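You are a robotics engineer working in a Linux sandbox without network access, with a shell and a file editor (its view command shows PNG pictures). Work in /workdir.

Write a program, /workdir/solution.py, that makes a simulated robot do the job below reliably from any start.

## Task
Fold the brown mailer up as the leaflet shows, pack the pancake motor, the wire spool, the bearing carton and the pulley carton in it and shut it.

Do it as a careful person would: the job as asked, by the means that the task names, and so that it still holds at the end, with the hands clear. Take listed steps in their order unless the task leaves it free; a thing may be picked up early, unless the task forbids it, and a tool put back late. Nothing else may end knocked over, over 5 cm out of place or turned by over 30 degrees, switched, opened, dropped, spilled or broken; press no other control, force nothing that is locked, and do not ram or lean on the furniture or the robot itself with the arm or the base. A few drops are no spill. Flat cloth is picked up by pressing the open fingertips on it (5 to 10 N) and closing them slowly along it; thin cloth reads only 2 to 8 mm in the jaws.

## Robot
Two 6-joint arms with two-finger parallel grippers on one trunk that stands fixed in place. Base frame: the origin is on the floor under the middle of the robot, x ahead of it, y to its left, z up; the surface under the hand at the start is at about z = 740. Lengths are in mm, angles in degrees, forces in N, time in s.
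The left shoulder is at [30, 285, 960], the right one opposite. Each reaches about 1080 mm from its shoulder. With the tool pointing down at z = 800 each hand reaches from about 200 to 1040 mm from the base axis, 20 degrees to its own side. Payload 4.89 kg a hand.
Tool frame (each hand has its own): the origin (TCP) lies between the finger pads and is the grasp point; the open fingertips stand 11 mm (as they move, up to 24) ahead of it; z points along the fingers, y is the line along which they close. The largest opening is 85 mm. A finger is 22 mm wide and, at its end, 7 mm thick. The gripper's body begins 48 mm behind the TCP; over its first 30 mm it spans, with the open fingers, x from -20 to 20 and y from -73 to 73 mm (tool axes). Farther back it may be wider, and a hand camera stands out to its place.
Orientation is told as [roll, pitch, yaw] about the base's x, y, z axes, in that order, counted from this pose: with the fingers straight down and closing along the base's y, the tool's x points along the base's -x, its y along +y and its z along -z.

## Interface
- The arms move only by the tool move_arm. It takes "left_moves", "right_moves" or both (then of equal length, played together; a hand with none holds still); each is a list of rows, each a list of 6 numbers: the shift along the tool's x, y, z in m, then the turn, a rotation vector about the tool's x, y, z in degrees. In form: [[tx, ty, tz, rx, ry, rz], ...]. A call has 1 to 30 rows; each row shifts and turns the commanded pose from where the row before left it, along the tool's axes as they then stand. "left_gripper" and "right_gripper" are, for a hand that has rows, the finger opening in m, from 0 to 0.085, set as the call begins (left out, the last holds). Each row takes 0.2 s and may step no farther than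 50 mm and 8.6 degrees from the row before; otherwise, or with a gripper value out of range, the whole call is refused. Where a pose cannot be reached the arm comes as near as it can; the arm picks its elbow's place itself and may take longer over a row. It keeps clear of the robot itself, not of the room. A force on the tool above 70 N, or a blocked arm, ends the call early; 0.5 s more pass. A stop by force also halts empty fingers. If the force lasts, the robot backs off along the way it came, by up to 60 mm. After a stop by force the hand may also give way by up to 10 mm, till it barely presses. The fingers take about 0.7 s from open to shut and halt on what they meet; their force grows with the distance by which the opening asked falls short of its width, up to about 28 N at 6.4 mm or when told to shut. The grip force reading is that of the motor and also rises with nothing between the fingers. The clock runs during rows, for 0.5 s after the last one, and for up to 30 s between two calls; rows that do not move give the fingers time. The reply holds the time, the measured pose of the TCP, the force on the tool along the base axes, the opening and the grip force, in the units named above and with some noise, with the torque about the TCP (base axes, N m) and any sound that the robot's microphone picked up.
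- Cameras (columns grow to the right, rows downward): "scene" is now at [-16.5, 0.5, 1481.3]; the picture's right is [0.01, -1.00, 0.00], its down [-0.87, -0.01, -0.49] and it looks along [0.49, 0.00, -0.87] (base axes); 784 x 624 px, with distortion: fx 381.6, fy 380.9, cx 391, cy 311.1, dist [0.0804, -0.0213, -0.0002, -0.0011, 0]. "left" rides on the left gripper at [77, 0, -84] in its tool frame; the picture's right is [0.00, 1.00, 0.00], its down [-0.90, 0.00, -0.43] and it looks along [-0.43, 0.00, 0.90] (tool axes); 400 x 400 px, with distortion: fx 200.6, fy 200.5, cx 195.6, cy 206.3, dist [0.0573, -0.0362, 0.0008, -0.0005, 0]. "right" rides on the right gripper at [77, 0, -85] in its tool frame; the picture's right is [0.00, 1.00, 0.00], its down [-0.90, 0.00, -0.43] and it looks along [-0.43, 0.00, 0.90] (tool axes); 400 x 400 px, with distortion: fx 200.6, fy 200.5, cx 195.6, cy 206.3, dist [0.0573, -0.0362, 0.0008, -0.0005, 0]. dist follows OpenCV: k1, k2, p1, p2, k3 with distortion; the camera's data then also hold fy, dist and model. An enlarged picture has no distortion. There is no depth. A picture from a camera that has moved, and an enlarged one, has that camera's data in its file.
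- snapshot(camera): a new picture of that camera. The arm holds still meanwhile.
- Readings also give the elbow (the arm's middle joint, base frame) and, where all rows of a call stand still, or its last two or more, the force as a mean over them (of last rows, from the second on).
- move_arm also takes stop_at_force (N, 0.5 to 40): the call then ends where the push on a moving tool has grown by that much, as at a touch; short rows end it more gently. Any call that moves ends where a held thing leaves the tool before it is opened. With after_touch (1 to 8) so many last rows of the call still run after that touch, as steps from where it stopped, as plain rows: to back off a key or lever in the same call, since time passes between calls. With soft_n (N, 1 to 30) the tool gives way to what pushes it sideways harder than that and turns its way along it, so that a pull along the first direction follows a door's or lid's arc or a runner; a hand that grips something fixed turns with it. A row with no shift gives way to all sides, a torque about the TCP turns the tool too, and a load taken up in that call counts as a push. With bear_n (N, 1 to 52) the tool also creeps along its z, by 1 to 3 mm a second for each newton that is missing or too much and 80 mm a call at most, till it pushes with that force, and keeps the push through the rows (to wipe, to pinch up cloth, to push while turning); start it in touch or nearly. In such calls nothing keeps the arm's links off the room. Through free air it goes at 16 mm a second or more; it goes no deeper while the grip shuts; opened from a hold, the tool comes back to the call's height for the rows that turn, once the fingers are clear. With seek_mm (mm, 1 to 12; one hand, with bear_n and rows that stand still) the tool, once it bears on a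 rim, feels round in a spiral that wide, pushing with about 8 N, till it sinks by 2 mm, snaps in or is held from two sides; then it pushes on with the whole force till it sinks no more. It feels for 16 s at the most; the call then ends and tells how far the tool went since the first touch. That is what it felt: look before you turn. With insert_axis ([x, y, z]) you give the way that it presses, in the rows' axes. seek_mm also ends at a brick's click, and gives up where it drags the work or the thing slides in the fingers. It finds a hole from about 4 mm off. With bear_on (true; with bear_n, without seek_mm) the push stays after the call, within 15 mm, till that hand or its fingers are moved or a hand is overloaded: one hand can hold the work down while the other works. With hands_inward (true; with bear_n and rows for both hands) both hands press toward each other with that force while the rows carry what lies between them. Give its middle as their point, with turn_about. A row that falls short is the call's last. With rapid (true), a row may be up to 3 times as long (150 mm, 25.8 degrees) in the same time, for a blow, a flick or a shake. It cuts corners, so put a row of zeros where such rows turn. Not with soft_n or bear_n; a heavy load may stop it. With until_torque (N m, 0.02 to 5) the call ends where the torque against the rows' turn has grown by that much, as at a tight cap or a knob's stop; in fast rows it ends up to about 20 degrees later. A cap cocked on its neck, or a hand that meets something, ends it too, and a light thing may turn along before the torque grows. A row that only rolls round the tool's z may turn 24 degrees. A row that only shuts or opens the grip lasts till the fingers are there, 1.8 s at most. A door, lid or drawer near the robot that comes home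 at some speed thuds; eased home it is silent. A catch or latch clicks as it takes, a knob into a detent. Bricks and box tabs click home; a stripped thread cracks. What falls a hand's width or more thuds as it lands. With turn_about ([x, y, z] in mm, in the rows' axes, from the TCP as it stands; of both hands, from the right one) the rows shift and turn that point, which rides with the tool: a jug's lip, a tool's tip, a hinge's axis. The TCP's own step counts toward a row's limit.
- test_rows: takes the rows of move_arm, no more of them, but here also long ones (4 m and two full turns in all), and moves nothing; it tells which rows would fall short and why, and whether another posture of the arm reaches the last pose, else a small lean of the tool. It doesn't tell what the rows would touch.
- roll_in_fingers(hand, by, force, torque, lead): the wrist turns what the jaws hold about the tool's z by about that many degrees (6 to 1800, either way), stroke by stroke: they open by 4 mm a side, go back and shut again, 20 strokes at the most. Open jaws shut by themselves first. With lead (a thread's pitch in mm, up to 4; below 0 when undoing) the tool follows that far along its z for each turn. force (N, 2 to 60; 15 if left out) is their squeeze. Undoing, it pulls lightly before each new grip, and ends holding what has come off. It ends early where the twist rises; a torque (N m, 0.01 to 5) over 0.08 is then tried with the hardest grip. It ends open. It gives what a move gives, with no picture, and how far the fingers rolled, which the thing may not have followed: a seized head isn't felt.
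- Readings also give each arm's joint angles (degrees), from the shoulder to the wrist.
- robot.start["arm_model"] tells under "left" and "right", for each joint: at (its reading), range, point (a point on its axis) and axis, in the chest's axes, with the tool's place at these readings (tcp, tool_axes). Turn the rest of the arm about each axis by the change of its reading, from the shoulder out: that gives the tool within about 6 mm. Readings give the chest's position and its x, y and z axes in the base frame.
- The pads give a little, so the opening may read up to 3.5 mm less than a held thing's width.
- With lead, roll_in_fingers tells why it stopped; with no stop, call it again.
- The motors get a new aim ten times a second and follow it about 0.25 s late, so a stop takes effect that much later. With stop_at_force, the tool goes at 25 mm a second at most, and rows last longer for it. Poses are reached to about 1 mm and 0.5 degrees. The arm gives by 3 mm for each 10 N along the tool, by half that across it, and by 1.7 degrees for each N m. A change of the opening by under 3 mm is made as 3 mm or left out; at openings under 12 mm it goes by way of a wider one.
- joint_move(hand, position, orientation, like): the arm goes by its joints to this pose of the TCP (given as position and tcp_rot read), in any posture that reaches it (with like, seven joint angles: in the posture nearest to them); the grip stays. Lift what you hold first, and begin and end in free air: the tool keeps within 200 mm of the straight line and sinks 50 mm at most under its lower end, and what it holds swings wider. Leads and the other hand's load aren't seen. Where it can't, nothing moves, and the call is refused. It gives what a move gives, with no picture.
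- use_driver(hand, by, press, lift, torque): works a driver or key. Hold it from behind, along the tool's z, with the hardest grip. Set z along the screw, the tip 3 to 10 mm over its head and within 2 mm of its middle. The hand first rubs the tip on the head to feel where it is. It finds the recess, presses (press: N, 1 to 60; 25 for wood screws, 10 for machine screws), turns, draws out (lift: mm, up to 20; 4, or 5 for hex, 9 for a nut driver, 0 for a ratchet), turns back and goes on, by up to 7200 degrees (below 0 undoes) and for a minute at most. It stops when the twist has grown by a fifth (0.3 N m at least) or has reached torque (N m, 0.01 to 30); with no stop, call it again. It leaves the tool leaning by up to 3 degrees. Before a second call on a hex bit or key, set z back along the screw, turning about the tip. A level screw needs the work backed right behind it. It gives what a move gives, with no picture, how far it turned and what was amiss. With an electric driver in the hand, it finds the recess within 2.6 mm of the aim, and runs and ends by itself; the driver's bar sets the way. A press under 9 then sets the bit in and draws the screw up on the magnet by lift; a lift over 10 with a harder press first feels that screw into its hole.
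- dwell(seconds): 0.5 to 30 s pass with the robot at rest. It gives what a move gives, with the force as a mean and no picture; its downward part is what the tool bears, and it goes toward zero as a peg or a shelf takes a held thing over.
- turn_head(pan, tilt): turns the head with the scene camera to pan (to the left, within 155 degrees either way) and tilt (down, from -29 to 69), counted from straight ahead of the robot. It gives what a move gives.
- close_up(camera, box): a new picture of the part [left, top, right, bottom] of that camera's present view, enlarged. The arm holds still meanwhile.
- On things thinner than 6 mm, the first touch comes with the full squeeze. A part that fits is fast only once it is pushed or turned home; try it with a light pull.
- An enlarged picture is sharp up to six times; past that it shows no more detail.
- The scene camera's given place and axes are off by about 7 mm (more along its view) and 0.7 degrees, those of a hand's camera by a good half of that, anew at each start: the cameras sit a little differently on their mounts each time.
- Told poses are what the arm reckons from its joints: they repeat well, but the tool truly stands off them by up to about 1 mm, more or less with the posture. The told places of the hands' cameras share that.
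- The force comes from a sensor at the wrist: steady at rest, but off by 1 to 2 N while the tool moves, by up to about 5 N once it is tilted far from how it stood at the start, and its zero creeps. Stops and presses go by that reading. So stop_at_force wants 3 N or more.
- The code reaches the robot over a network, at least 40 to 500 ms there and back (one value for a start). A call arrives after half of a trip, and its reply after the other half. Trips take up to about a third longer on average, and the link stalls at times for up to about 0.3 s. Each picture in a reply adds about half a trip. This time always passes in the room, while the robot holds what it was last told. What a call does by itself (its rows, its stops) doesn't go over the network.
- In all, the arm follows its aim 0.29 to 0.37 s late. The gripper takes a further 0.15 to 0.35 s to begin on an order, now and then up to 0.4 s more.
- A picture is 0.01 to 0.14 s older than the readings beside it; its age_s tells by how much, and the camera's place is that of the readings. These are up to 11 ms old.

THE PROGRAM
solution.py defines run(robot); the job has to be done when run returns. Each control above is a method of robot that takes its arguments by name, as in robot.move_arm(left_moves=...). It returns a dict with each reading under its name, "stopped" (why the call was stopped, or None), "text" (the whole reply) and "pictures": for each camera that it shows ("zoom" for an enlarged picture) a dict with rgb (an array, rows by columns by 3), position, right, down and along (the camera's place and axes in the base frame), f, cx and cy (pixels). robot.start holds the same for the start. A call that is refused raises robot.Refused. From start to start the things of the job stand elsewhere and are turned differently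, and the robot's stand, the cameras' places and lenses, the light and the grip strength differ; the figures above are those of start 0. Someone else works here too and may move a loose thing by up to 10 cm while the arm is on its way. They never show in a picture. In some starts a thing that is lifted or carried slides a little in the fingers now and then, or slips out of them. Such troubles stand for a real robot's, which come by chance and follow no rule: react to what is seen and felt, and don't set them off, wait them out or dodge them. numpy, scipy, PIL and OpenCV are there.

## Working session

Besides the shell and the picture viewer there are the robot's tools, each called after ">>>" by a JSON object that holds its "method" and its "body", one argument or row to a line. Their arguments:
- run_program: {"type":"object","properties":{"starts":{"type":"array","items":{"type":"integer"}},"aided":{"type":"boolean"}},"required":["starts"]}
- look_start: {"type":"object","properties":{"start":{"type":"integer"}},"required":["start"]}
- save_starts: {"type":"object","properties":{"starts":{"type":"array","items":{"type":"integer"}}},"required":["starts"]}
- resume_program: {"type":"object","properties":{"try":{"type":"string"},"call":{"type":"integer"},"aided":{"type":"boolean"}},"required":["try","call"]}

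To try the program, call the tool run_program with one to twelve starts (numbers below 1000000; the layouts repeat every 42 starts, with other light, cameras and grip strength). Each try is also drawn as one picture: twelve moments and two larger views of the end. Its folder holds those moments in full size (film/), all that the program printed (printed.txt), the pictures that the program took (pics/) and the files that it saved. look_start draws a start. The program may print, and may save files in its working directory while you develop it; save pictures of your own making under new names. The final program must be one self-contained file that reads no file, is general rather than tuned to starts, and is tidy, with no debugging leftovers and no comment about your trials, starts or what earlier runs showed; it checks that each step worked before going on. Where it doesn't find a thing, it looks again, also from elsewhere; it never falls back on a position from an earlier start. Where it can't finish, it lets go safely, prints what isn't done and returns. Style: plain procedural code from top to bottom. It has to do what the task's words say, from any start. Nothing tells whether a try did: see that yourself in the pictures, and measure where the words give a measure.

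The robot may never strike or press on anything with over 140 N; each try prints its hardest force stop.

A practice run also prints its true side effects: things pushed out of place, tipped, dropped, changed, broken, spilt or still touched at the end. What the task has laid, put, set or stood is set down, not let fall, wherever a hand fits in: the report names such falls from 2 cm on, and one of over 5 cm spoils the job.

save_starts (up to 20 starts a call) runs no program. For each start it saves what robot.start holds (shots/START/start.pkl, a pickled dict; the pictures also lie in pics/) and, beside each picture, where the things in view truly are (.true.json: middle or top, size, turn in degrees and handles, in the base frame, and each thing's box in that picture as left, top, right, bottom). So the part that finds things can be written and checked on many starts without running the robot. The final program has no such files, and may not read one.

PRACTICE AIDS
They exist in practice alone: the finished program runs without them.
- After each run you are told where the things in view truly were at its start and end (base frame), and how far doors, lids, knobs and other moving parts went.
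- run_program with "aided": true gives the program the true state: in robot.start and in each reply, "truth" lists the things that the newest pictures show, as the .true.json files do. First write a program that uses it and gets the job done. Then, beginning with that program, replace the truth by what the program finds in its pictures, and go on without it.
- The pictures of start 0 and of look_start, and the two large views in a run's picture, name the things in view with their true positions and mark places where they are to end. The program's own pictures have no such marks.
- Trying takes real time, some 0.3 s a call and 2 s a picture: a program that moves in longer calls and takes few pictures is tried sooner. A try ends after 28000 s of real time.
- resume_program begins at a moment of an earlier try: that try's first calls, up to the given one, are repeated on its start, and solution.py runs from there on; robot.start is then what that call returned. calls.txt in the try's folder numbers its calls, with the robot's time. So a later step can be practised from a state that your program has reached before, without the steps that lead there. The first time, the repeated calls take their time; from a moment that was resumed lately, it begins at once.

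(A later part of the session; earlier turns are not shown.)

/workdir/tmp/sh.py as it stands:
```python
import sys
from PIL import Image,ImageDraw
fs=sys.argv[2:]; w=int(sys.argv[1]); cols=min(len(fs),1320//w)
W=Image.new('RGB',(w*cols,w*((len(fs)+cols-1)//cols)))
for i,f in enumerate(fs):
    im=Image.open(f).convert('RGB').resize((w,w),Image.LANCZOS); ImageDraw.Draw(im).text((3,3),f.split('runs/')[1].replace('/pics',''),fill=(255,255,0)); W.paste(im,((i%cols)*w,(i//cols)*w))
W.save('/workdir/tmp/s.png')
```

>>> {"method": "run_program", "body": {
  "starts": [35,36,37,38,39,40,41]
}}

```text
start 35: the program ran to its end; ended at 693 s after 367 calls; force stops 0; side effects: none; picture: runs/056_start35/film.png
truly, at the start (base frame, mm): brown mailer middle [298.0, 176.0, 741.0], turned -100.0 degrees; pancake motor middle [394.0, -144.0, 764.0], turned -93.0 degrees; brown mailer inside top [302.0, 175.0, 743.0], turned -100.0 degrees; wire spool middle [391.0, -220.0, 758.0], turned -93.0 degrees; bearing carton middle [311.0, -140.0, 758.0], turned -93.0 degrees; pulley carton middle [307.0, -216.0, 759.0], turned -93.0 degrees; brown mailer tuck flap middle [544.0, 132.0, 741.0], turned to -0.0 degrees (shut 90.0, open 0.0); brown mailer lid middle [465.0, 146.0, 741.0], turned to -0.0 degrees (shut 90.0, open 0.0); brown mailer left lid wing middle [484.0, 248.0, 741.0], turned to 0.0 degrees (shut 90.0, open 0.0); mailer leaflet middle [759.0, 172.0, 873.0], turned -100.0 degrees; brown mailer back wall middle [383.0, 161.0, 741.0], turned to -0.0 degrees (shut 90.0, open 0.0); brown mailer right lid wing middle [448.0, 44.0, 741.0], turned to 0.0 degrees (shut 90.0, open 0.0); brown mailer left back ear middle [401.0, 274.0, 741.0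], turned to 0.0 degrees (shut 90.0, open 0.0); brown mailer right back ear middle [361.0, 48.0, 741.0], turned to 0.0 degrees (shut 90.0, open 0.0); spares board middle [351.0, -180.0, 744.0], turned -93.0 degrees; brown mailer left outer wall middle [320.0, 296.0, 741.0], turned to -0.0 degrees (shut 90.0, open 0.0)
truly, at the end (base frame, mm): brown mailer middle [416.0, 172.0, 741.0], turned -91.0 degrees; spares board middle [351.0, -180.0, 744.0], turned -93.0 degrees; brown mailer left wall top middle [418.0, 262.0, 799.0], turned to 93.1 degrees (shut 90.0, open 0.0); brown mailer right wall top middle [414.0, 81.0, 799.0], turned to 92.4 degrees (shut 90.0, open 0.0); brown mailer left outer wall middle [418.0, 265.0, 771.0], turned to 89.5 degrees (shut 90.0, open 0.0); brown mailer left lid wing middle [418.0, 253.0, 776.0], turned to 91.0 degrees (shut 90.0, open 0.0); brown mailer left inner wall middle [418.0, 258.0, 771.0], turned to 86.1 degrees (shut 90.0, open 0.0); brown mailer right outer wall middle [414.0, 78.0, 771.0], turned to 89.5 degrees (shut 90.0, open 0.0); brown mailer right inner wall middle [414.0, 85.0, 771.0], turned to 86.9 degrees (shut 90.0, open 0.0); brown mailer right lid wing middle [414.0, 90.0, 776.0], turned to 92.1 degrees (shut 90.0, open 0.0); blue shop towel middle [519.0, 677.0, 754.0], its own corners [[542.0, 669.0, 741.0], [575.0, 736.0, 743.0], [553.0, 696.0, 761.0], [436.0, 594.0, 741.0]], 29% lying open; brown mailer lid middle [416.0, 172.0, 797.0], turned to 91.2 degrees (shut 90.0, open 0.0); brown mailer back wall middle [472.0, 170.0, 771.0], turned to 91.1 degrees (shut 90.0, open 0.0); brown mailer tuck flap middle [362.0, 173.0, 769.0], turned to 88.3 degrees (shut 90.0, open 0.0); brown mailer front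 wall middle [359.0, 173.0, 770.0], turned to 89.3 degrees (shut 90.0, open 0.0); mailer leaflet middle [759.0, 172.0, 873.0], turned -100.0 degrees
truly, parts that move: brown mailer tuck flap turns from 90 (shut) to 0 (open) degrees: -0 at the start, -9.9 to 115.8 on the way, 88.3 at the end; brown mailer lid turns from 90 (shut) to 0 (open) degrees: -0 at the start, -74.2 to 91.3 on the way, 91.2 at the end; brown mailer left lid wing turns from 90 (shut) to 0 (open) degrees: 0 at the start, 0 to 154.5 on the way, 91 at the end; brown mailer back wall turns from 90 (shut) to 0 (open) degrees: -0 at the start, -0 to 162.1 on the way, 91.1 at the end; brown mailer right lid wing turns from 90 (shut) to 0 (open) degrees: 0 at the start, 0 to 156.6 on the way, 92.1 at the end; brown mailer left back ear turns from 90 (shut) to 0 (open) degrees: 0 at the start, -78.8 to 151.5 on the way, 89.5 at the end; brown mailer right back ear turns from 90 (shut) to 0 (open) degrees: 0 at the start, -78.8 to 154.6 on the way, 89.5 at the end; brown mailer left outer wall turns from 90 (shut) to 0 (open) degrees: -0 at the start, -0 to 90.5 on the way, 89.5 at the end
Trying to pack the wire spool: it is no longer where it was.
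The mailer is folded, packed and shut.

start 36: the program ran to its end; ended at 600 s after 345 calls; force stops 0; side effects: none; picture: runs/056_start36/film.png
truly, at the start (base frame, mm): brown mailer middle [397.0, 163.0, 741.0], turned -112.0 degrees; pancake motor middle [402.0, -159.0, 764.0], turned -83.0 degrees; brown mailer inside top [401.0, 162.0, 743.0], turned -112.0 degrees; wire spool middle [411.0, -235.0, 758.0], turned -83.0 degrees; bearing carton middle [319.0, -169.0, 758.0], turned -83.0 degrees; pulley carton middle [328.0, -245.0, 759.0], turned -83.0 degrees; mailer leaflet middle [759.0, 202.0, 873.0], turned -73.0 degrees; brown mailer lid middle [554.0, 99.0, 741.0], turned to -0.0 degrees (shut 90.0, open 0.0); spares board middle [365.0, -202.0, 744.0], turned -83.0 degrees; brown mailer back wall middle [476.0, 131.0, 741.0], turned to -0.0 degrees (shut 90.0, open 0.0); brown mailer left lid wing middle [594.0, 194.0, 741.0], turned to 0.0 degrees (shut 90.0, open 0.0); brown mailer left back ear middle [519.0, 237.0, 741.0], turned to 0.0 degrees (shut 90.0, open 0.0); brown mailer tuck flap middle [628.0, 68.0, 741.0], turned to -0.0 degrees (shut 90.0, open 0.0); brown mailer right lid wing middle [515.0, 3.0, 741.0], turned to 0.0 degrees (shut 90.0, open 0.0); brown mailer right back ear middle [431.0, 25.0, 741.0], turned to 0.0 degrees (shut 90.0, open 0.0); brown mailer left outer wall middle [444.0, 277.0, 741.0], turned to -0.0 degrees (shut 90.0, open 0.0)
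truly, at the end (base frame, mm): brown mailer middle [416.0, 171.0, 741.0], turned -91.0 degrees; spares board middle [365.0, -202.0, 744.0], turned -83.0 degrees; brown mailer left wall top middle [418.0, 261.0, 799.0], turned to 92.8 degrees (shut 90.0, open 0.0); brown mailer right wall top middle [414.0, 81.0, 799.0], turned to 92.3 degrees (shut 90.0, open 0.0); brown mailer left outer wall middle [418.0, 264.0, 771.0], turned to 89.5 degrees (shut 90.0, open 0.0); brown mailer left lid wing middle [418.0, 253.0, 776.0], turned to 89.0 degrees (shut 90.0, open 0.0); brown mailer left inner wall middle [418.0, 257.0, 771.0], turned to 86.5 degrees (shut 90.0, open 0.0); brown mailer right outer wall middle [414.0, 77.0, 771.0], turned to 89.5 degrees (shut 90.0, open 0.0); brown mailer right inner wall middle [415.0, 84.0, 771.0], turned to 87.0 degrees (shut 90.0, open 0.0); brown mailer right lid wing middle [415.0, 89.0, 776.0], turned to 91.8 degrees (shut 90.0, open 0.0); blue shop towel middle [519.0, 677.0, 754.0], its own corners [[542.0, 669.0, 741.0], [575.0, 736.0, 743.0], [553.0, 696.0, 761.0], [436.0, 594.0, 741.0]], 29% lying open; brown mailer lid middle [417.0, 171.0, 797.0], turned to 91.3 degrees (shut 90.0, open 0.0); brown mailer back wall middle [472.0, 170.0, 771.0], turned to 91.0 degrees (shut 90.0, open 0.0); brown mailer tuck flap middle [363.0, 172.0, 769.0], turned to 88.2 degrees (shut 90.0, open 0.0); brown mailer front wall middle [359.0, 172.0, 770.0], turned to 89.3 degrees (shut 90.0, open 0.0); mailer leaflet middle [759.0, 202.0, 873.0], turned -73.0 degrees
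truly, parts that move: brown mailer lid turns from 90 (shut) to 0 (open) degrees: -0 at the start, -73.6 to 91.4 on the way, 91.3 at the end; brown mailer back wall turns from 90 (shut) to 0 (open) degrees: -0 at the start, -0 to 162.2 on the way, 91 at the end; brown mailer left lid wing turns from 90 (shut) to 0 (open) degrees: 0 at the start, 0 to 151.5 on the way, 89 at the end; brown mailer left back ear turns from 90 (shut) to 0 (open) degrees: 0 at the start, -78.8 to 151.2 on the way, 89.5 at the end; brown mailer tuck flap turns from 90 (shut) to 0 (open) degrees: -0 at the start, -10.9 to 114.2 on the way, 88.2 at the end; brown mailer right lid wing turns from 90 (shut) to 0 (open) degrees: 0 at the start, 0 to 156.1 on the way, 91.8 at the end; brown mailer right back ear turns from 90 (shut) to 0 (open) degrees: 0 at the start, -78.8 to 152.4 on the way, 89.5 at the end; brown mailer left outer wall turns from 90 (shut) to 0 (open) degrees: -0 at the start, -0 to 90.5 on the way, 89.5 at the end
The mailer is folded, packed and shut.

start 37: the program ran to its end; ended at 753 s after 349 calls; force stops 0; side effects: none; picture: runs/056_start37/film.png
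truly, at the start (base frame, mm): brown mailer middle [338.0, 129.0, 741.0], turned -125.0 degrees; pancake motor middle [395.0, -135.0, 764.0], turned -90.0 degrees; brown mailer inside top [341.0, 126.0, 743.0], turned -125.0 degrees; wire spool middle [395.0, -211.0, 758.0], turned -90.0 degrees; bearing carton middle [311.0, -135.0, 758.0], turned -90.0 degrees; pulley carton middle [311.0, -211.0, 759.0], turned -90.0 degrees; mailer leaflet middle [764.0, 144.0, 873.0], turned -96.0 degrees; brown mailer left lid wing middle [537.0, 115.0, 741.0], turned to 0.0 degrees (shut 90.0, open 0.0); brown mailer left back ear middle [473.0, 174.0, 741.0], turned to 0.0 degrees (shut 90.0, open 0.0); brown mailer lid middle [477.0, 31.0, 741.0], turned to -0.0 degrees (shut 90.0, open 0.0); brown mailer back wall middle [408.0, 79.0, 741.0], turned to -0.0 degrees (shut 90.0, open 0.0); brown mailer tuck flap middle [542.0, -15.0, 741.0], turned to -0.0 degrees (shut 90.0, open 0.0); brown mailer left outer wall middle [409.0, 229.0, 741.0], turned to -0.0 degrees (shut 90.0, open 0.0); brown mailer left wall top middle [427.0, 255.0, 741.0], turned to 0.0 degrees (shut 90.0, open 0.0); brown mailer left inner wall middle [446.0, 281.0, 741.0], turned to 0.0 degrees (shut 90.0, open 0.0); brown mailer right lid wing middle [418.0, -54.0, 741.0], turned to 0.0 degrees (shut 90.0, open 0.0)
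truly, at the end (base frame, mm): brown mailer middle [418.0, 169.0, 741.0], turned -91.0 degrees; spares board middle [361.0, -129.0, 744.0], turned -78.0 degrees; brown mailer left wall top middle [420.0, 259.0, 799.0], turned to 90.5 degrees (shut 90.0, open 0.0); brown mailer right wall top middle [416.0, 79.0, 799.0], turned to 92.1 degrees (shut 90.0, open 0.0); brown mailer left outer wall middle [420.0, 263.0, 771.0], turned to 89.5 degrees (shut 90.0, open 0.0); brown mailer left lid wing middle [420.0, 251.0, 776.0], turned to 88.9 degrees (shut 90.0, open 0.0); brown mailer left inner wall middle [420.0, 255.0, 771.0], turned to 88.8 degrees (shut 90.0, open 0.0); brown mailer right outer wall middle [416.0, 76.0, 771.0], turned to 89.5 degrees (shut 90.0, open 0.0); brown mailer right inner wall middle [416.0, 83.0, 771.0], turned to 87.2 degrees (shut 90.0, open 0.0); brown mailer right lid wing middle [417.0, 88.0, 776.0], turned to 93.4 degrees (shut 90.0, open 0.0); blue shop towel middle [519.0, 677.0, 754.0], its own corners [[542.0, 669.0, 741.0], [575.0, 736.0, 743.0], [553.0, 696.0, 761.0], [436.0, 594.0, 741.0]], 29% lying open; brown mailer lid middle [418.0, 169.0, 797.0], turned to 91.3 degrees (shut 90.0, open 0.0); brown mailer back wall middle [474.0, 168.0, 771.0], turned to 91.1 degrees (shut 90.0, open 0.0); brown mailer tuck flap middle [364.0, 170.0, 769.0], turned to 88.2 degrees (shut 90.0, open 0.0); brown mailer front wall middle [361.0, 170.0, 770.0], turned to 89.2 degrees (shut 90.0, open 0.0); mailer leaflet middle [764.0, 144.0, 873.0], turned -96.0 degrees
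truly, parts that move: brown mailer left lid wing turns from 90 (shut) to 0 (open) degrees: 0 at the start, 0 to 149.2 on the way, 88.9 at the end; brown mailer left back ear turns from 90 (shut) to 0 (open) degrees: 0 at the start, -78.8 to 153.1 on the way, 89.5 at the end; brown mailer lid turns from 90 (shut) to 0 (open) degrees: -0 at the start, -74.1 to 91.3 on the way, 91.3 at the end; brown mailer back wall turns from 90 (shut) to 0 (open) degrees: -0 at the start, -0.1 to 162.1 on the way, 91.1 at the end; brown mailer tuck flap turns from 90 (shut) to 0 (open) degrees: -0 at the start, -11 to 114.7 on the way, 88.2 at the end; brown mailer left outer wall turns from 90 (shut) to 0 (open) degrees: -0 at the start, -0 to 90.5 on the way, 89.5 at the end; brown mailer left wall top turns from 90 (shut) to 0 (open) degrees: 0 at the start, 0 to 99.3 on the way, 90.5 at the end; brown mailer left inner wall turns from 90 (shut) to 0 (open) degrees: 0 at the start, 0 to 109.2 on the way, 88.8 at the end
The mailer is folded, packed and shut.

start 38: the program ran to its end; ended at 662 s after 350 calls; force stops 0; side effects: none; picture: runs/056_start38/film.png
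truly, at the start (base frame, mm): brown mailer middle [367.0, 214.0, 741.0], turned -89.0 degrees; pancake motor middle [417.0, -166.0, 764.0], turned -87.0 degrees; brown mailer inside top [371.0, 214.0, 743.0], turned -89.0 degrees; wire spool middle [421.0, -242.0, 758.0], turned -87.0 degrees; bearing carton middle [333.0, -171.0, 758.0], turned -87.0 degrees; pulley carton middle [338.0, -247.0, 759.0], turned -87.0 degrees; mailer leaflet middle [782.0, 190.0, 873.0], turned -88.0 degrees; brown mailer tuck flap middle [617.0, 219.0, 741.0], turned to -0.0 degrees (shut 90.0, open 0.0); brown mailer lid middle [536.0, 217.0, 741.0], turned to -0.0 degrees (shut 90.0, open 0.0); brown mailer left lid wing middle [535.0, 321.0, 741.0], turned to 0.0 degrees (shut 90.0, open 0.0); brown mailer right lid wing middle [539.0, 114.0, 741.0], turned to 0.0 degrees (shut 90.0, open 0.0); brown mailer back wall middle [453.0, 216.0, 741.0], turned to -0.0 degrees (shut 90.0, open 0.0); brown mailer left back ear middle [449.0, 331.0, 741.0], turned to 0.0 degrees (shut 90.0, open 0.0); brown mailer right back ear middle [453.0, 101.0, 741.0], turned to 0.0 degrees (shut 90.0, open 0.0); brown mailer left outer wall middle [364.0, 336.0, 741.0], turned to -0.0 degrees (shut 90.0, open 0.0); brown mailer left wall top middle [364.0, 369.0, 741.0], turned to 0.0 degrees (shut 90.0, open 0.0)
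truly, at the end (base frame, mm): brown mailer middle [418.0, 174.0, 741.0], turned -92.0 degrees; spares board middle [377.0, -207.0, 744.0], turned -87.0 degrees; brown mailer left wall top middle [422.0, 264.0, 799.0], turned to 92.8 degrees (shut 90.0, open 0.0); brown mailer right wall top middle [415.0, 83.0, 799.0], turned to 92.3 degrees (shut 90.0, open 0.0); brown mailer left outer wall middle [422.0, 267.0, 771.0], turned to 89.5 degrees (shut 90.0, open 0.0); brown mailer left lid wing middle [422.0, 255.0, 776.0], turned to 91.1 degrees (shut 90.0, open 0.0); brown mailer left inner wall middle [422.0, 260.0, 771.0], turned to 86.5 degrees (shut 90.0, open 0.0); brown mailer right outer wall middle [415.0, 80.0, 771.0], turned to 89.5 degrees (shut 90.0, open 0.0); brown mailer right inner wall middle [415.0, 87.0, 771.0], turned to 87.0 degrees (shut 90.0, open 0.0); brown mailer right lid wing middle [416.0, 93.0, 776.0], turned to 94.3 degrees (shut 90.0, open 0.0); blue shop towel middle [519.0, 677.0, 754.0], its own corners [[542.0, 669.0, 741.0], [575.0, 736.0, 743.0], [553.0, 696.0, 761.0], [436.0, 594.0, 741.0]], 29% lying open; brown mailer lid middle [419.0, 174.0, 797.0], turned to 91.4 degrees (shut 90.0, open 0.0); brown mailer back wall middle [474.0, 171.0, 771.0], turned to 91.0 degrees (shut 90.0, open 0.0); brown mailer tuck flap middle [365.0, 176.0, 769.0], turned to 88.1 degrees (shut 90.0, open 0.0); brown mailer front wall middle [361.0, 176.0, 770.0], turned to 89.3 degrees (shut 90.0, open 0.0); mailer leaflet middle [782.0, 190.0, 873.0], turned -88.0 degrees
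truly, parts that move: brown mailer tuck flap turns from 90 (shut) to 0 (open) degrees: -0 at the start, -10.8 to 115.2 on the way, 88.1 at the end; brown mailer lid turns from 90 (shut) to 0 (open) degrees: -0 at the start, -74.5 to 91.5 on the way, 91.4 at the end; brown mailer left lid wing turns from 90 (shut) to 0 (open) degrees: 0 at the start, 0 to 154.8 on the way, 91.1 at the end; brown mailer right lid wing turns from 90 (shut) to 0 (open) degrees: 0 at the start, 0 to 160.1 on the way, 94.3 at the end; brown mailer back wall turns from 90 (shut) to 0 (open) degrees: -0 at the start, -0.1 to 162.1 on the way, 91 at the end; brown mailer left back ear turns from 90 (shut) to 0 (open) degrees: 0 at the start, -78.8 to 152.8 on the way, 89.5 at the end; brown mailer right back ear turns from 90 (shut) to 0 (open) degrees: 0 at the start, -78.8 to 153.8 on the way, 89.5 at the end; brown mailer left outer wall turns from 90 (shut) to 0 (open) degrees: -0 at the start, -0 to 90.4 on the way, 89.5 at the end
The mailer is folded, packed and shut.

start 39: the program ran to its end; ended at 664 s after 354 calls; force stops 0; side effects: none; picture: runs/056_start39/film.png
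truly, at the start (base frame, mm): brown mailer middle [341.0, 181.0, 741.0], turned -119.0 degrees; pancake motor middle [409.0, -131.0, 764.0], turned -91.0 degrees; brown mailer inside top [345.0, 179.0, 743.0], turned -119.0 degrees; wire spool middle [408.0, -207.0, 758.0], turned -91.0 degrees; bearing carton middle [325.0, -130.0, 758.0], turned -91.0 degrees; pulley carton middle [324.0, -206.0, 759.0], turned -91.0 degrees; brown mailer left lid wing middle [540.0, 188.0, 741.0], turned to 0.0 degrees (shut 90.0, open 0.0); brown mailer lid middle [489.0, 99.0, 741.0], turned to -0.0 degrees (shut 90.0, open 0.0); brown mailer tuck flap middle [560.0, 60.0, 741.0], turned to -0.0 degrees (shut 90.0, open 0.0); mailer leaflet middle [775.0, 170.0, 873.0], turned -88.0 degrees; brown mailer left back ear middle [470.0, 240.0, 741.0], turned to 0.0 degrees (shut 90.0, open 0.0); brown mailer back wall middle [416.0, 139.0, 741.0], turned to -0.0 degrees (shut 90.0, open 0.0); brown mailer right lid wing middle [440.0, 8.0, 741.0], turned to 0.0 degrees (shut 90.0, open 0.0); brown mailer left outer wall middle [400.0, 288.0, 741.0], turned to -0.0 degrees (shut 90.0, open 0.0); brown mailer right back ear middle [359.0, 39.0, 741.0], turned to 0.0 degrees (shut 90.0, open 0.0); brown mailer left wall top middle [416.0, 316.0, 741.0], turned to 0.0 degrees (shut 90.0, open 0.0)
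truly, at the end (base frame, mm): brown mailer middle [417.0, 172.0, 741.0], turned -91.0 degrees; spares board middle [366.0, -169.0, 744.0], turned -91.0 degrees; brown mailer left wall top middle [419.0, 263.0, 799.0], turned to 92.4 degrees (shut 90.0, open 0.0); brown mailer right wall top middle [415.0, 82.0, 799.0], turned to 92.1 degrees (shut 90.0, open 0.0); brown mailer left outer wall middle [419.0, 266.0, 771.0], turned to 89.5 degrees (shut 90.0, open 0.0); brown mailer left lid wing middle [419.0, 255.0, 776.0], turned to 89.6 degrees (shut 90.0, open 0.0); brown mailer left inner wall middle [419.0, 259.0, 771.0], turned to 86.9 degrees (shut 90.0, open 0.0); brown mailer right outer wall middle [415.0, 79.0, 771.0], turned to 89.5 degrees (shut 90.0, open 0.0); brown mailer right inner wall middle [415.0, 86.0, 771.0], turned to 87.2 degrees (shut 90.0, open 0.0); brown mailer right lid wing middle [415.0, 92.0, 776.0], turned to 94.3 degrees (shut 90.0, open 0.0); blue shop towel middle [520.0, 677.0, 754.0], its own corners [[543.0, 669.0, 741.0], [576.0, 736.0, 743.0], [553.0, 695.0, 761.0], [436.0, 594.0, 741.0]], 29% lying open; brown mailer lid middle [417.0, 172.0, 797.0], turned to 91.3 degrees (shut 90.0, open 0.0); brown mailer back wall middle [473.0, 171.0, 771.0], turned to 91.1 degrees (shut 90.0, open 0.0); brown mailer tuck flap middle [363.0, 174.0, 769.0], turned to 88.2 degrees (shut 90.0, open 0.0); brown mailer front wall middle [360.0, 174.0, 770.0], turned to 89.3 degrees (shut 90.0, open 0.0)
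truly, parts that move: brown mailer left lid wing turns from 90 (shut) to 0 (open) degrees: 0 at the start, 0 to 152.4 on the way, 89.6 at the end; brown mailer lid turns from 90 (shut) to 0 (open) degrees: -0 at the start, -73.6 to 91.3 on the way, 91.3 at the end; brown mailer tuck flap turns from 90 (shut) to 0 (open) degrees: -0 at the start, -9.8 to 115.3 on the way, 88.2 at the end; brown mailer left back ear turns from 90 (shut) to 0 (open) degrees: 0 at the start, -78.8 to 152.1 on the way, 89.5 at the end; brown mailer back wall turns from 90 (shut) to 0 (open) degrees: -0 at the start, -0 to 162.1 on the way, 91.1 at the end; brown mailer right lid wing turns from 90 (shut) to 0 (open) degrees: 0 at the start, 0 to 160.2 on the way, 94.3 at the end; brown mailer left outer wall turns from 90 (shut) to 0 (open) degrees: -0 at the start, -0 to 90.5 on the way, 89.5 at the end; brown mailer right back ear turns from 90 (shut) to 0 (open) degrees: 0 at the start, -78.8 to 152.9 on the way, 89.5 at the end
The mailer is folded, packed and shut.

start 40: the program ran to its end; ended at 649 s after 345 calls; force stops 0; side effects: none; picture: runs/056_start40/film.png
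truly, at the start (base frame, mm): brown mailer middle [392.0, 162.0, 741.0], turned -53.0 degrees; pancake motor middle [403.0, -157.0, 764.0], turned -84.0 degrees; brown mailer inside top [395.0, 165.0, 743.0], turned -53.0 degrees; wire spool middle [411.0, -232.0, 758.0], turned -84.0 degrees; bearing carton middle [320.0, -165.0, 758.0], turned -84.0 degrees; pulley carton middle [327.0, -241.0, 759.0], turned -84.0 degrees; brown mailer right lid wing middle [590.0, 182.0, 741.0], turned to 0.0 degrees (shut 90.0, open 0.0); mailer leaflet middle [761.0, 182.0, 873.0], turned -88.0 degrees; brown mailer right back ear middle [528.0, 121.0, 741.0], turned to 0.0 degrees (shut 90.0, open 0.0); brown mailer lid middle [527.0, 264.0, 741.0], turned to -0.0 degrees (shut 90.0, open 0.0); brown mailer back wall middle [460.0, 214.0, 741.0], turned to -0.0 degrees (shut 90.0, open 0.0); brown mailer tuck flap middle [591.0, 312.0, 741.0], turned to -0.0 degrees (shut 90.0, open 0.0); brown mailer right outer wall middle [465.0, 65.0, 741.0], turned to -0.0 degrees (shut 90.0, open 0.0); brown mailer right wall top middle [485.0, 39.0, 741.0], turned to 0.0 degrees (shut 90.0, open 0.0); brown mailer right inner wall middle [504.0, 13.0, 741.0], turned to 0.0 degrees (shut 90.0, open 0.0); brown mailer left lid wing middle [466.0, 347.0, 741.0], turned to 0.0 degrees (shut 90.0, open 0.0)
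truly, at the end (base frame, mm): brown mailer middle [417.0, 171.0, 741.0], turned -91.0 degrees; spares board middle [365.0, -199.0, 744.0], turned -84.0 degrees; brown mailer left wall top middle [418.0, 261.0, 799.0], turned to 92.6 degrees (shut 90.0, open 0.0); brown mailer right wall top middle [415.0, 80.0, 799.0], turned to 92.3 degrees (shut 90.0, open 0.0); brown mailer left outer wall middle [418.0, 264.0, 771.0], turned to 89.5 degrees (shut 90.0, open 0.0); brown mailer left lid wing middle [418.0, 252.0, 776.0], turned to 90.6 degrees (shut 90.0, open 0.0); brown mailer left inner wall middle [418.0, 257.0, 771.0], turned to 86.7 degrees (shut 90.0, open 0.0); brown mailer right outer wall middle [415.0, 77.0, 771.0], turned to 89.5 degrees (shut 90.0, open 0.0); brown mailer right lid wing middle [416.0, 89.0, 776.0], turned to 90.9 degrees (shut 90.0, open 0.0); brown mailer right inner wall middle [415.0, 84.0, 771.0], turned to 87.0 degrees (shut 90.0, open 0.0); blue shop towel middle [520.0, 677.0, 754.0], its own corners [[543.0, 669.0, 741.0], [576.0, 736.0, 743.0], [553.0, 695.0, 761.0], [436.0, 594.0, 741.0]], 29% lying open; brown mailer lid middle [417.0, 171.0, 797.0], turned to 91.3 degrees (shut 90.0, open 0.0); brown mailer back wall middle [473.0, 170.0, 771.0], turned to 91.1 degrees (shut 90.0, open 0.0); brown mailer tuck flap middle [363.0, 171.0, 769.0], turned to 88.3 degrees (shut 90.0, open 0.0); brown mailer front wall middle [360.0, 172.0, 770.0], turned to 89.3 degrees (shut 90.0, open 0.0); mailer leaflet middle [761.0, 182.0, 873.0], turned -88.0 degrees
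truly, parts that move: brown mailer right lid wing turns from 90 (shut) to 0 (open) degrees: 0 at the start, 0 to 154.4 on the way, 90.9 at the end; brown mailer right back ear turns from 90 (shut) to 0 (open) degrees: 0 at the start, -78.9 to 152.7 on the way, 89.5 at the end; brown mailer lid turns from 90 (shut) to 0 (open) degrees: -0 at the start, -73.7 to 91.3 on the way, 91.3 at the end; brown mailer back wall turns from 90 (shut) to 0 (open) degrees: -0 at the start, -0 to 162.1 on the way, 91.1 at the end; brown mailer tuck flap turns from 90 (shut) to 0 (open) degrees: -0 at the start, -11.8 to 115.1 on the way, 88.3 at the end; brown mailer right outer wall turns from 90 (shut) to 0 (open) degrees: -0 at the start, -0 to 90.5 on the way, 89.5 at the end; brown mailer right wall top turns from 90 (shut) to 0 (open) degrees: 0 at the start, 0 to 98.7 on the way, 92.3 at the end; brown mailer right inner wall turns from 90 (shut) to 0 (open) degrees: 0 at the start, 0 to 109.1 on the way, 87 at the end
The mailer is folded, packed and shut.

start 41: the program ran to its end; ended at 699 s after 352 calls; force stops 0; side effects: none; picture: runs/056_start41/film.png
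truly, at the start (base frame, mm): brown mailer middle [334.0, 195.0, 741.0], turned -86.0 degrees; pancake motor middle [364.0, -146.0, 764.0], turned -53.0 degrees; brown mailer inside top [338.0, 196.0, 743.0], turned -86.0 degrees; wire spool middle [410.0, -207.0, 758.0], turned -53.0 degrees; bearing carton middle [297.0, -197.0, 758.0], turned -53.0 degrees; pulley carton middle [343.0, -258.0, 759.0], turned -53.0 degrees; mailer leaflet middle [755.0, 191.0, 873.0], turned -92.0 degrees; brown mailer lid middle [503.0, 207.0, 741.0], turned to -0.0 degrees (shut 90.0, open 0.0); brown mailer right lid wing middle [512.0, 104.0, 741.0], turned to 0.0 degrees (shut 90.0, open 0.0); brown mailer tuck flap middle [584.0, 213.0, 741.0], turned to -0.0 degrees (shut 90.0, open 0.0); brown mailer back wall middle [420.0, 201.0, 741.0], turned to -0.0 degrees (shut 90.0, open 0.0); brown mailer right back ear middle [426.0, 87.0, 741.0], turned to 0.0 degrees (shut 90.0, open 0.0); brown mailer left lid wing middle [497.0, 310.0, 741.0], turned to 0.0 degrees (shut 90.0, open 0.0); brown mailer left back ear middle [411.0, 316.0, 741.0], turned to 0.0 degrees (shut 90.0, open 0.0); brown mailer right outer wall middle [343.0, 73.0, 741.0], turned to -0.0 degrees (shut 90.0, open 0.0); brown mailer right wall top middle [345.0, 41.0, 741.0], turned to 0.0 degrees (shut 90.0, open 0.0)
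truly, at the end (base frame, mm): brown mailer middle [420.0, 171.0, 741.0], turned -92.0 degrees; spares board middle [353.0, -202.0, 744.0], turned -53.0 degrees; brown mailer left wall top middle [423.0, 261.0, 799.0], turned to 92.3 degrees (shut 90.0, open 0.0); brown mailer right wall top middle [418.0, 81.0, 799.0], turned to 92.4 degrees (shut 90.0, open 0.0); brown mailer left outer wall middle [423.0, 264.0, 771.0], turned to 89.5 degrees (shut 90.0, open 0.0); brown mailer left lid wing middle [423.0, 253.0, 776.0], turned to 88.9 degrees (shut 90.0, open 0.0); brown mailer left inner wall middle [423.0, 257.0, 771.0], turned to 87.0 degrees (shut 90.0, open 0.0); brown mailer right outer wall middle [418.0, 77.0, 771.0], turned to 89.5 degrees (shut 90.0, open 0.0); brown mailer right inner wall middle [418.0, 84.0, 771.0], turned to 86.9 degrees (shut 90.0, open 0.0); brown mailer right lid wing middle [418.0, 91.0, 776.0], turned to 95.0 degrees (shut 90.0, open 0.0); blue shop towel middle [519.0, 677.0, 754.0], its own corners [[542.0, 669.0, 741.0], [575.0, 736.0, 743.0], [553.0, 696.0, 761.0], [436.0, 594.0, 741.0]], 29% lying open; brown mailer lid middle [421.0, 171.0, 797.0], turned to 91.3 degrees (shut 90.0, open 0.0); brown mailer back wall middle [476.0, 169.0, 771.0], turned to 91.1 degrees (shut 90.0, open 0.0); brown mailer tuck flap middle [367.0, 172.0, 769.0], turned to 88.3 degrees (shut 90.0, open 0.0); brown mailer front wall middle [364.0, 172.0, 770.0], turned to 89.3 degrees (shut 90.0, open 0.0); mailer leaflet middle [755.0, 191.0, 873.0], turned -92.0 degrees
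truly, parts that move: brown mailer lid turns from 90 (shut) to 0 (open) degrees: -0 at the start, -74.2 to 91.3 on the way, 91.3 at the end; brown mailer right lid wing turns from 90 (shut) to 0 (open) degrees: 0 at the start, 0 to 161 on the way, 95 at the end; brown mailer tuck flap turns from 90 (shut) to 0 (open) degrees: -0 at the start, -11.4 to 114.8 on the way, 88.3 at the end; brown mailer back wall turns from 90 (shut) to 0 (open) degrees: -0 at the start, -0 to 162.1 on the way, 91.1 at the end; brown mailer right back ear turns from 90 (shut) to 0 (open) degrees: 0 at the start, -78.9 to 154.8 on the way, 89.5 at the end; brown mailer left lid wing turns from 90 (shut) to 0 (open) degrees: 0 at the start, 0 to 149.2 on the way, 88.9 at the end; brown mailer left back ear turns from 90 (shut) to 0 (open) degrees: 0 at the start, -78.9 to 150.5 on the way, 89.5 at the end; brown mailer right outer wall turns from 90 (shut) to 0 (open) degrees: -0 at the start, -0 to 90.5 on the way, 89.5 at the end
The mailer is folded, packed and shut.
```

```bash
cd /workdir; d=runs/056_start37/pics; ls $d | grep png | head -16 | tr '\n' ' '; python3 tmp/sh.py 330 $(ls $d/*_right.png | sed -n 4,7p)
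```

```text
000_left.png 000_right.png 000_scene.png 001_scene.png 004_left.png 006_left.png 009_left.png 014_right.png 016_right.png 019_right.png 021_right.png 028_right.png 033_left.png 040_right.png 067_right.png 070_right.png 
```

View /workdir/tmp/s.png

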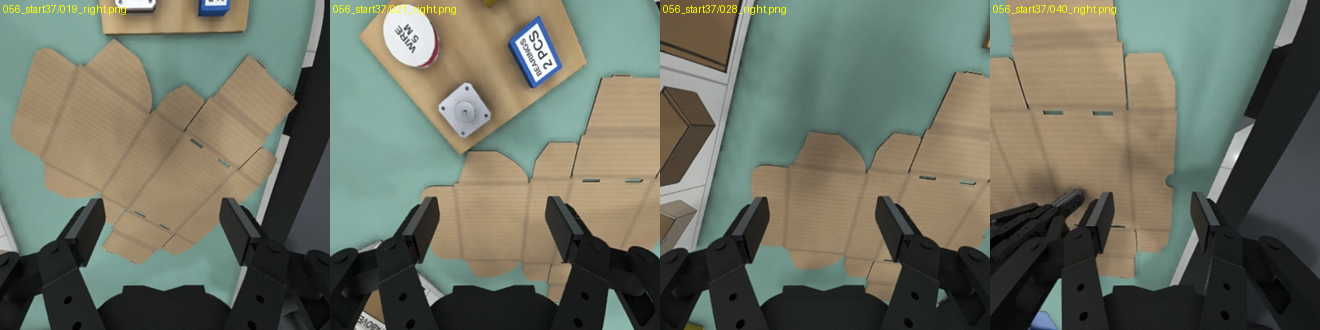

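>>> {"method": "save_starts", "body": {
  "starts": [22,23,24,25,26,27,28,29,30,31,32,33,34,35,36,37,38,39,40,41]
}}

```text
shots/22: start.pkl, pics/000_scene.true.json, pics/000_right.true.json, pics/000_left.true.json
shots/23: start.pkl, pics/000_scene.true.json, pics/000_right.true.json, pics/000_left.true.json
shots/24: start.pkl, pics/000_scene.true.json, pics/000_right.true.json, pics/000_left.true.json
shots/25: start.pkl, pics/000_scene.true.json, pics/000_right.true.json, pics/000_left.true.json
shots/26: start.pkl, pics/000_scene.true.json, pics/000_right.true.json, pics/000_left.true.json
shots/27: start.pkl, pics/000_scene.true.json, pics/000_right.true.json, pics/000_left.true.json
shots/28: start.pkl, pics/000_scene.true.json, pics/000_right.true.json, pics/000_left.true.json
shots/29: start.pkl, pics/000_scene.true.json, pics/000_right.true.json, pics/000_left.true.json
shots/30: start.pkl, pics/000_scene.true.json, pics/000_right.true.json, pics/000_left.true.json
shots/31: start.pkl, pics/000_scene.true.json, pics/000_right.true.json, pics/000_left.true.json
shots/32: start.pkl, pics/000_scene.true.json, pics/000_right.true.json, pics/000_left.true.json
shots/33: start.pkl, pics/000_scene.true.json, pics/000_right.true.json, pics/000_left.true.json
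shots/34: start.pkl, pics/000_scene.true.json, pics/000_right.true.json, pics/000_left.true.json
shots/35: start.pkl, pics/000_scene.true.json, pics/000_right.true.json, pics/000_left.true.json
shots/36: start.pkl, pics/000_scene.true.json, pics/000_right.true.json, pics/000_left.true.json
shots/37: start.pkl, pics/000_scene.true.json, pics/000_right.true.json, pics/000_left.true.json
shots/38: start.pkl, pics/000_scene.true.json, pics/000_right.true.json, pics/000_left.true.json
shots/39: start.pkl, pics/000_scene.true.json, pics/000_right.true.json, pics/000_left.true.json
shots/40: start.pkl, pics/000_scene.true.json, pics/000_right.true.json, pics/000_left.true.json
shots/41: start.pkl, pics/000_scene.true.json, pics/000_right.true.json, pics/000_left.true.json
```

>>> {"method": "save_starts", "body": {
  "starts": [20,21]
}}

```text
shots/20: start.pkl, pics/000_scene.true.json, pics/000_right.true.json, pics/000_left.true.json
shots/21: start.pkl, pics/000_scene.true.json, pics/000_right.true.json, pics/000_left.true.json
```

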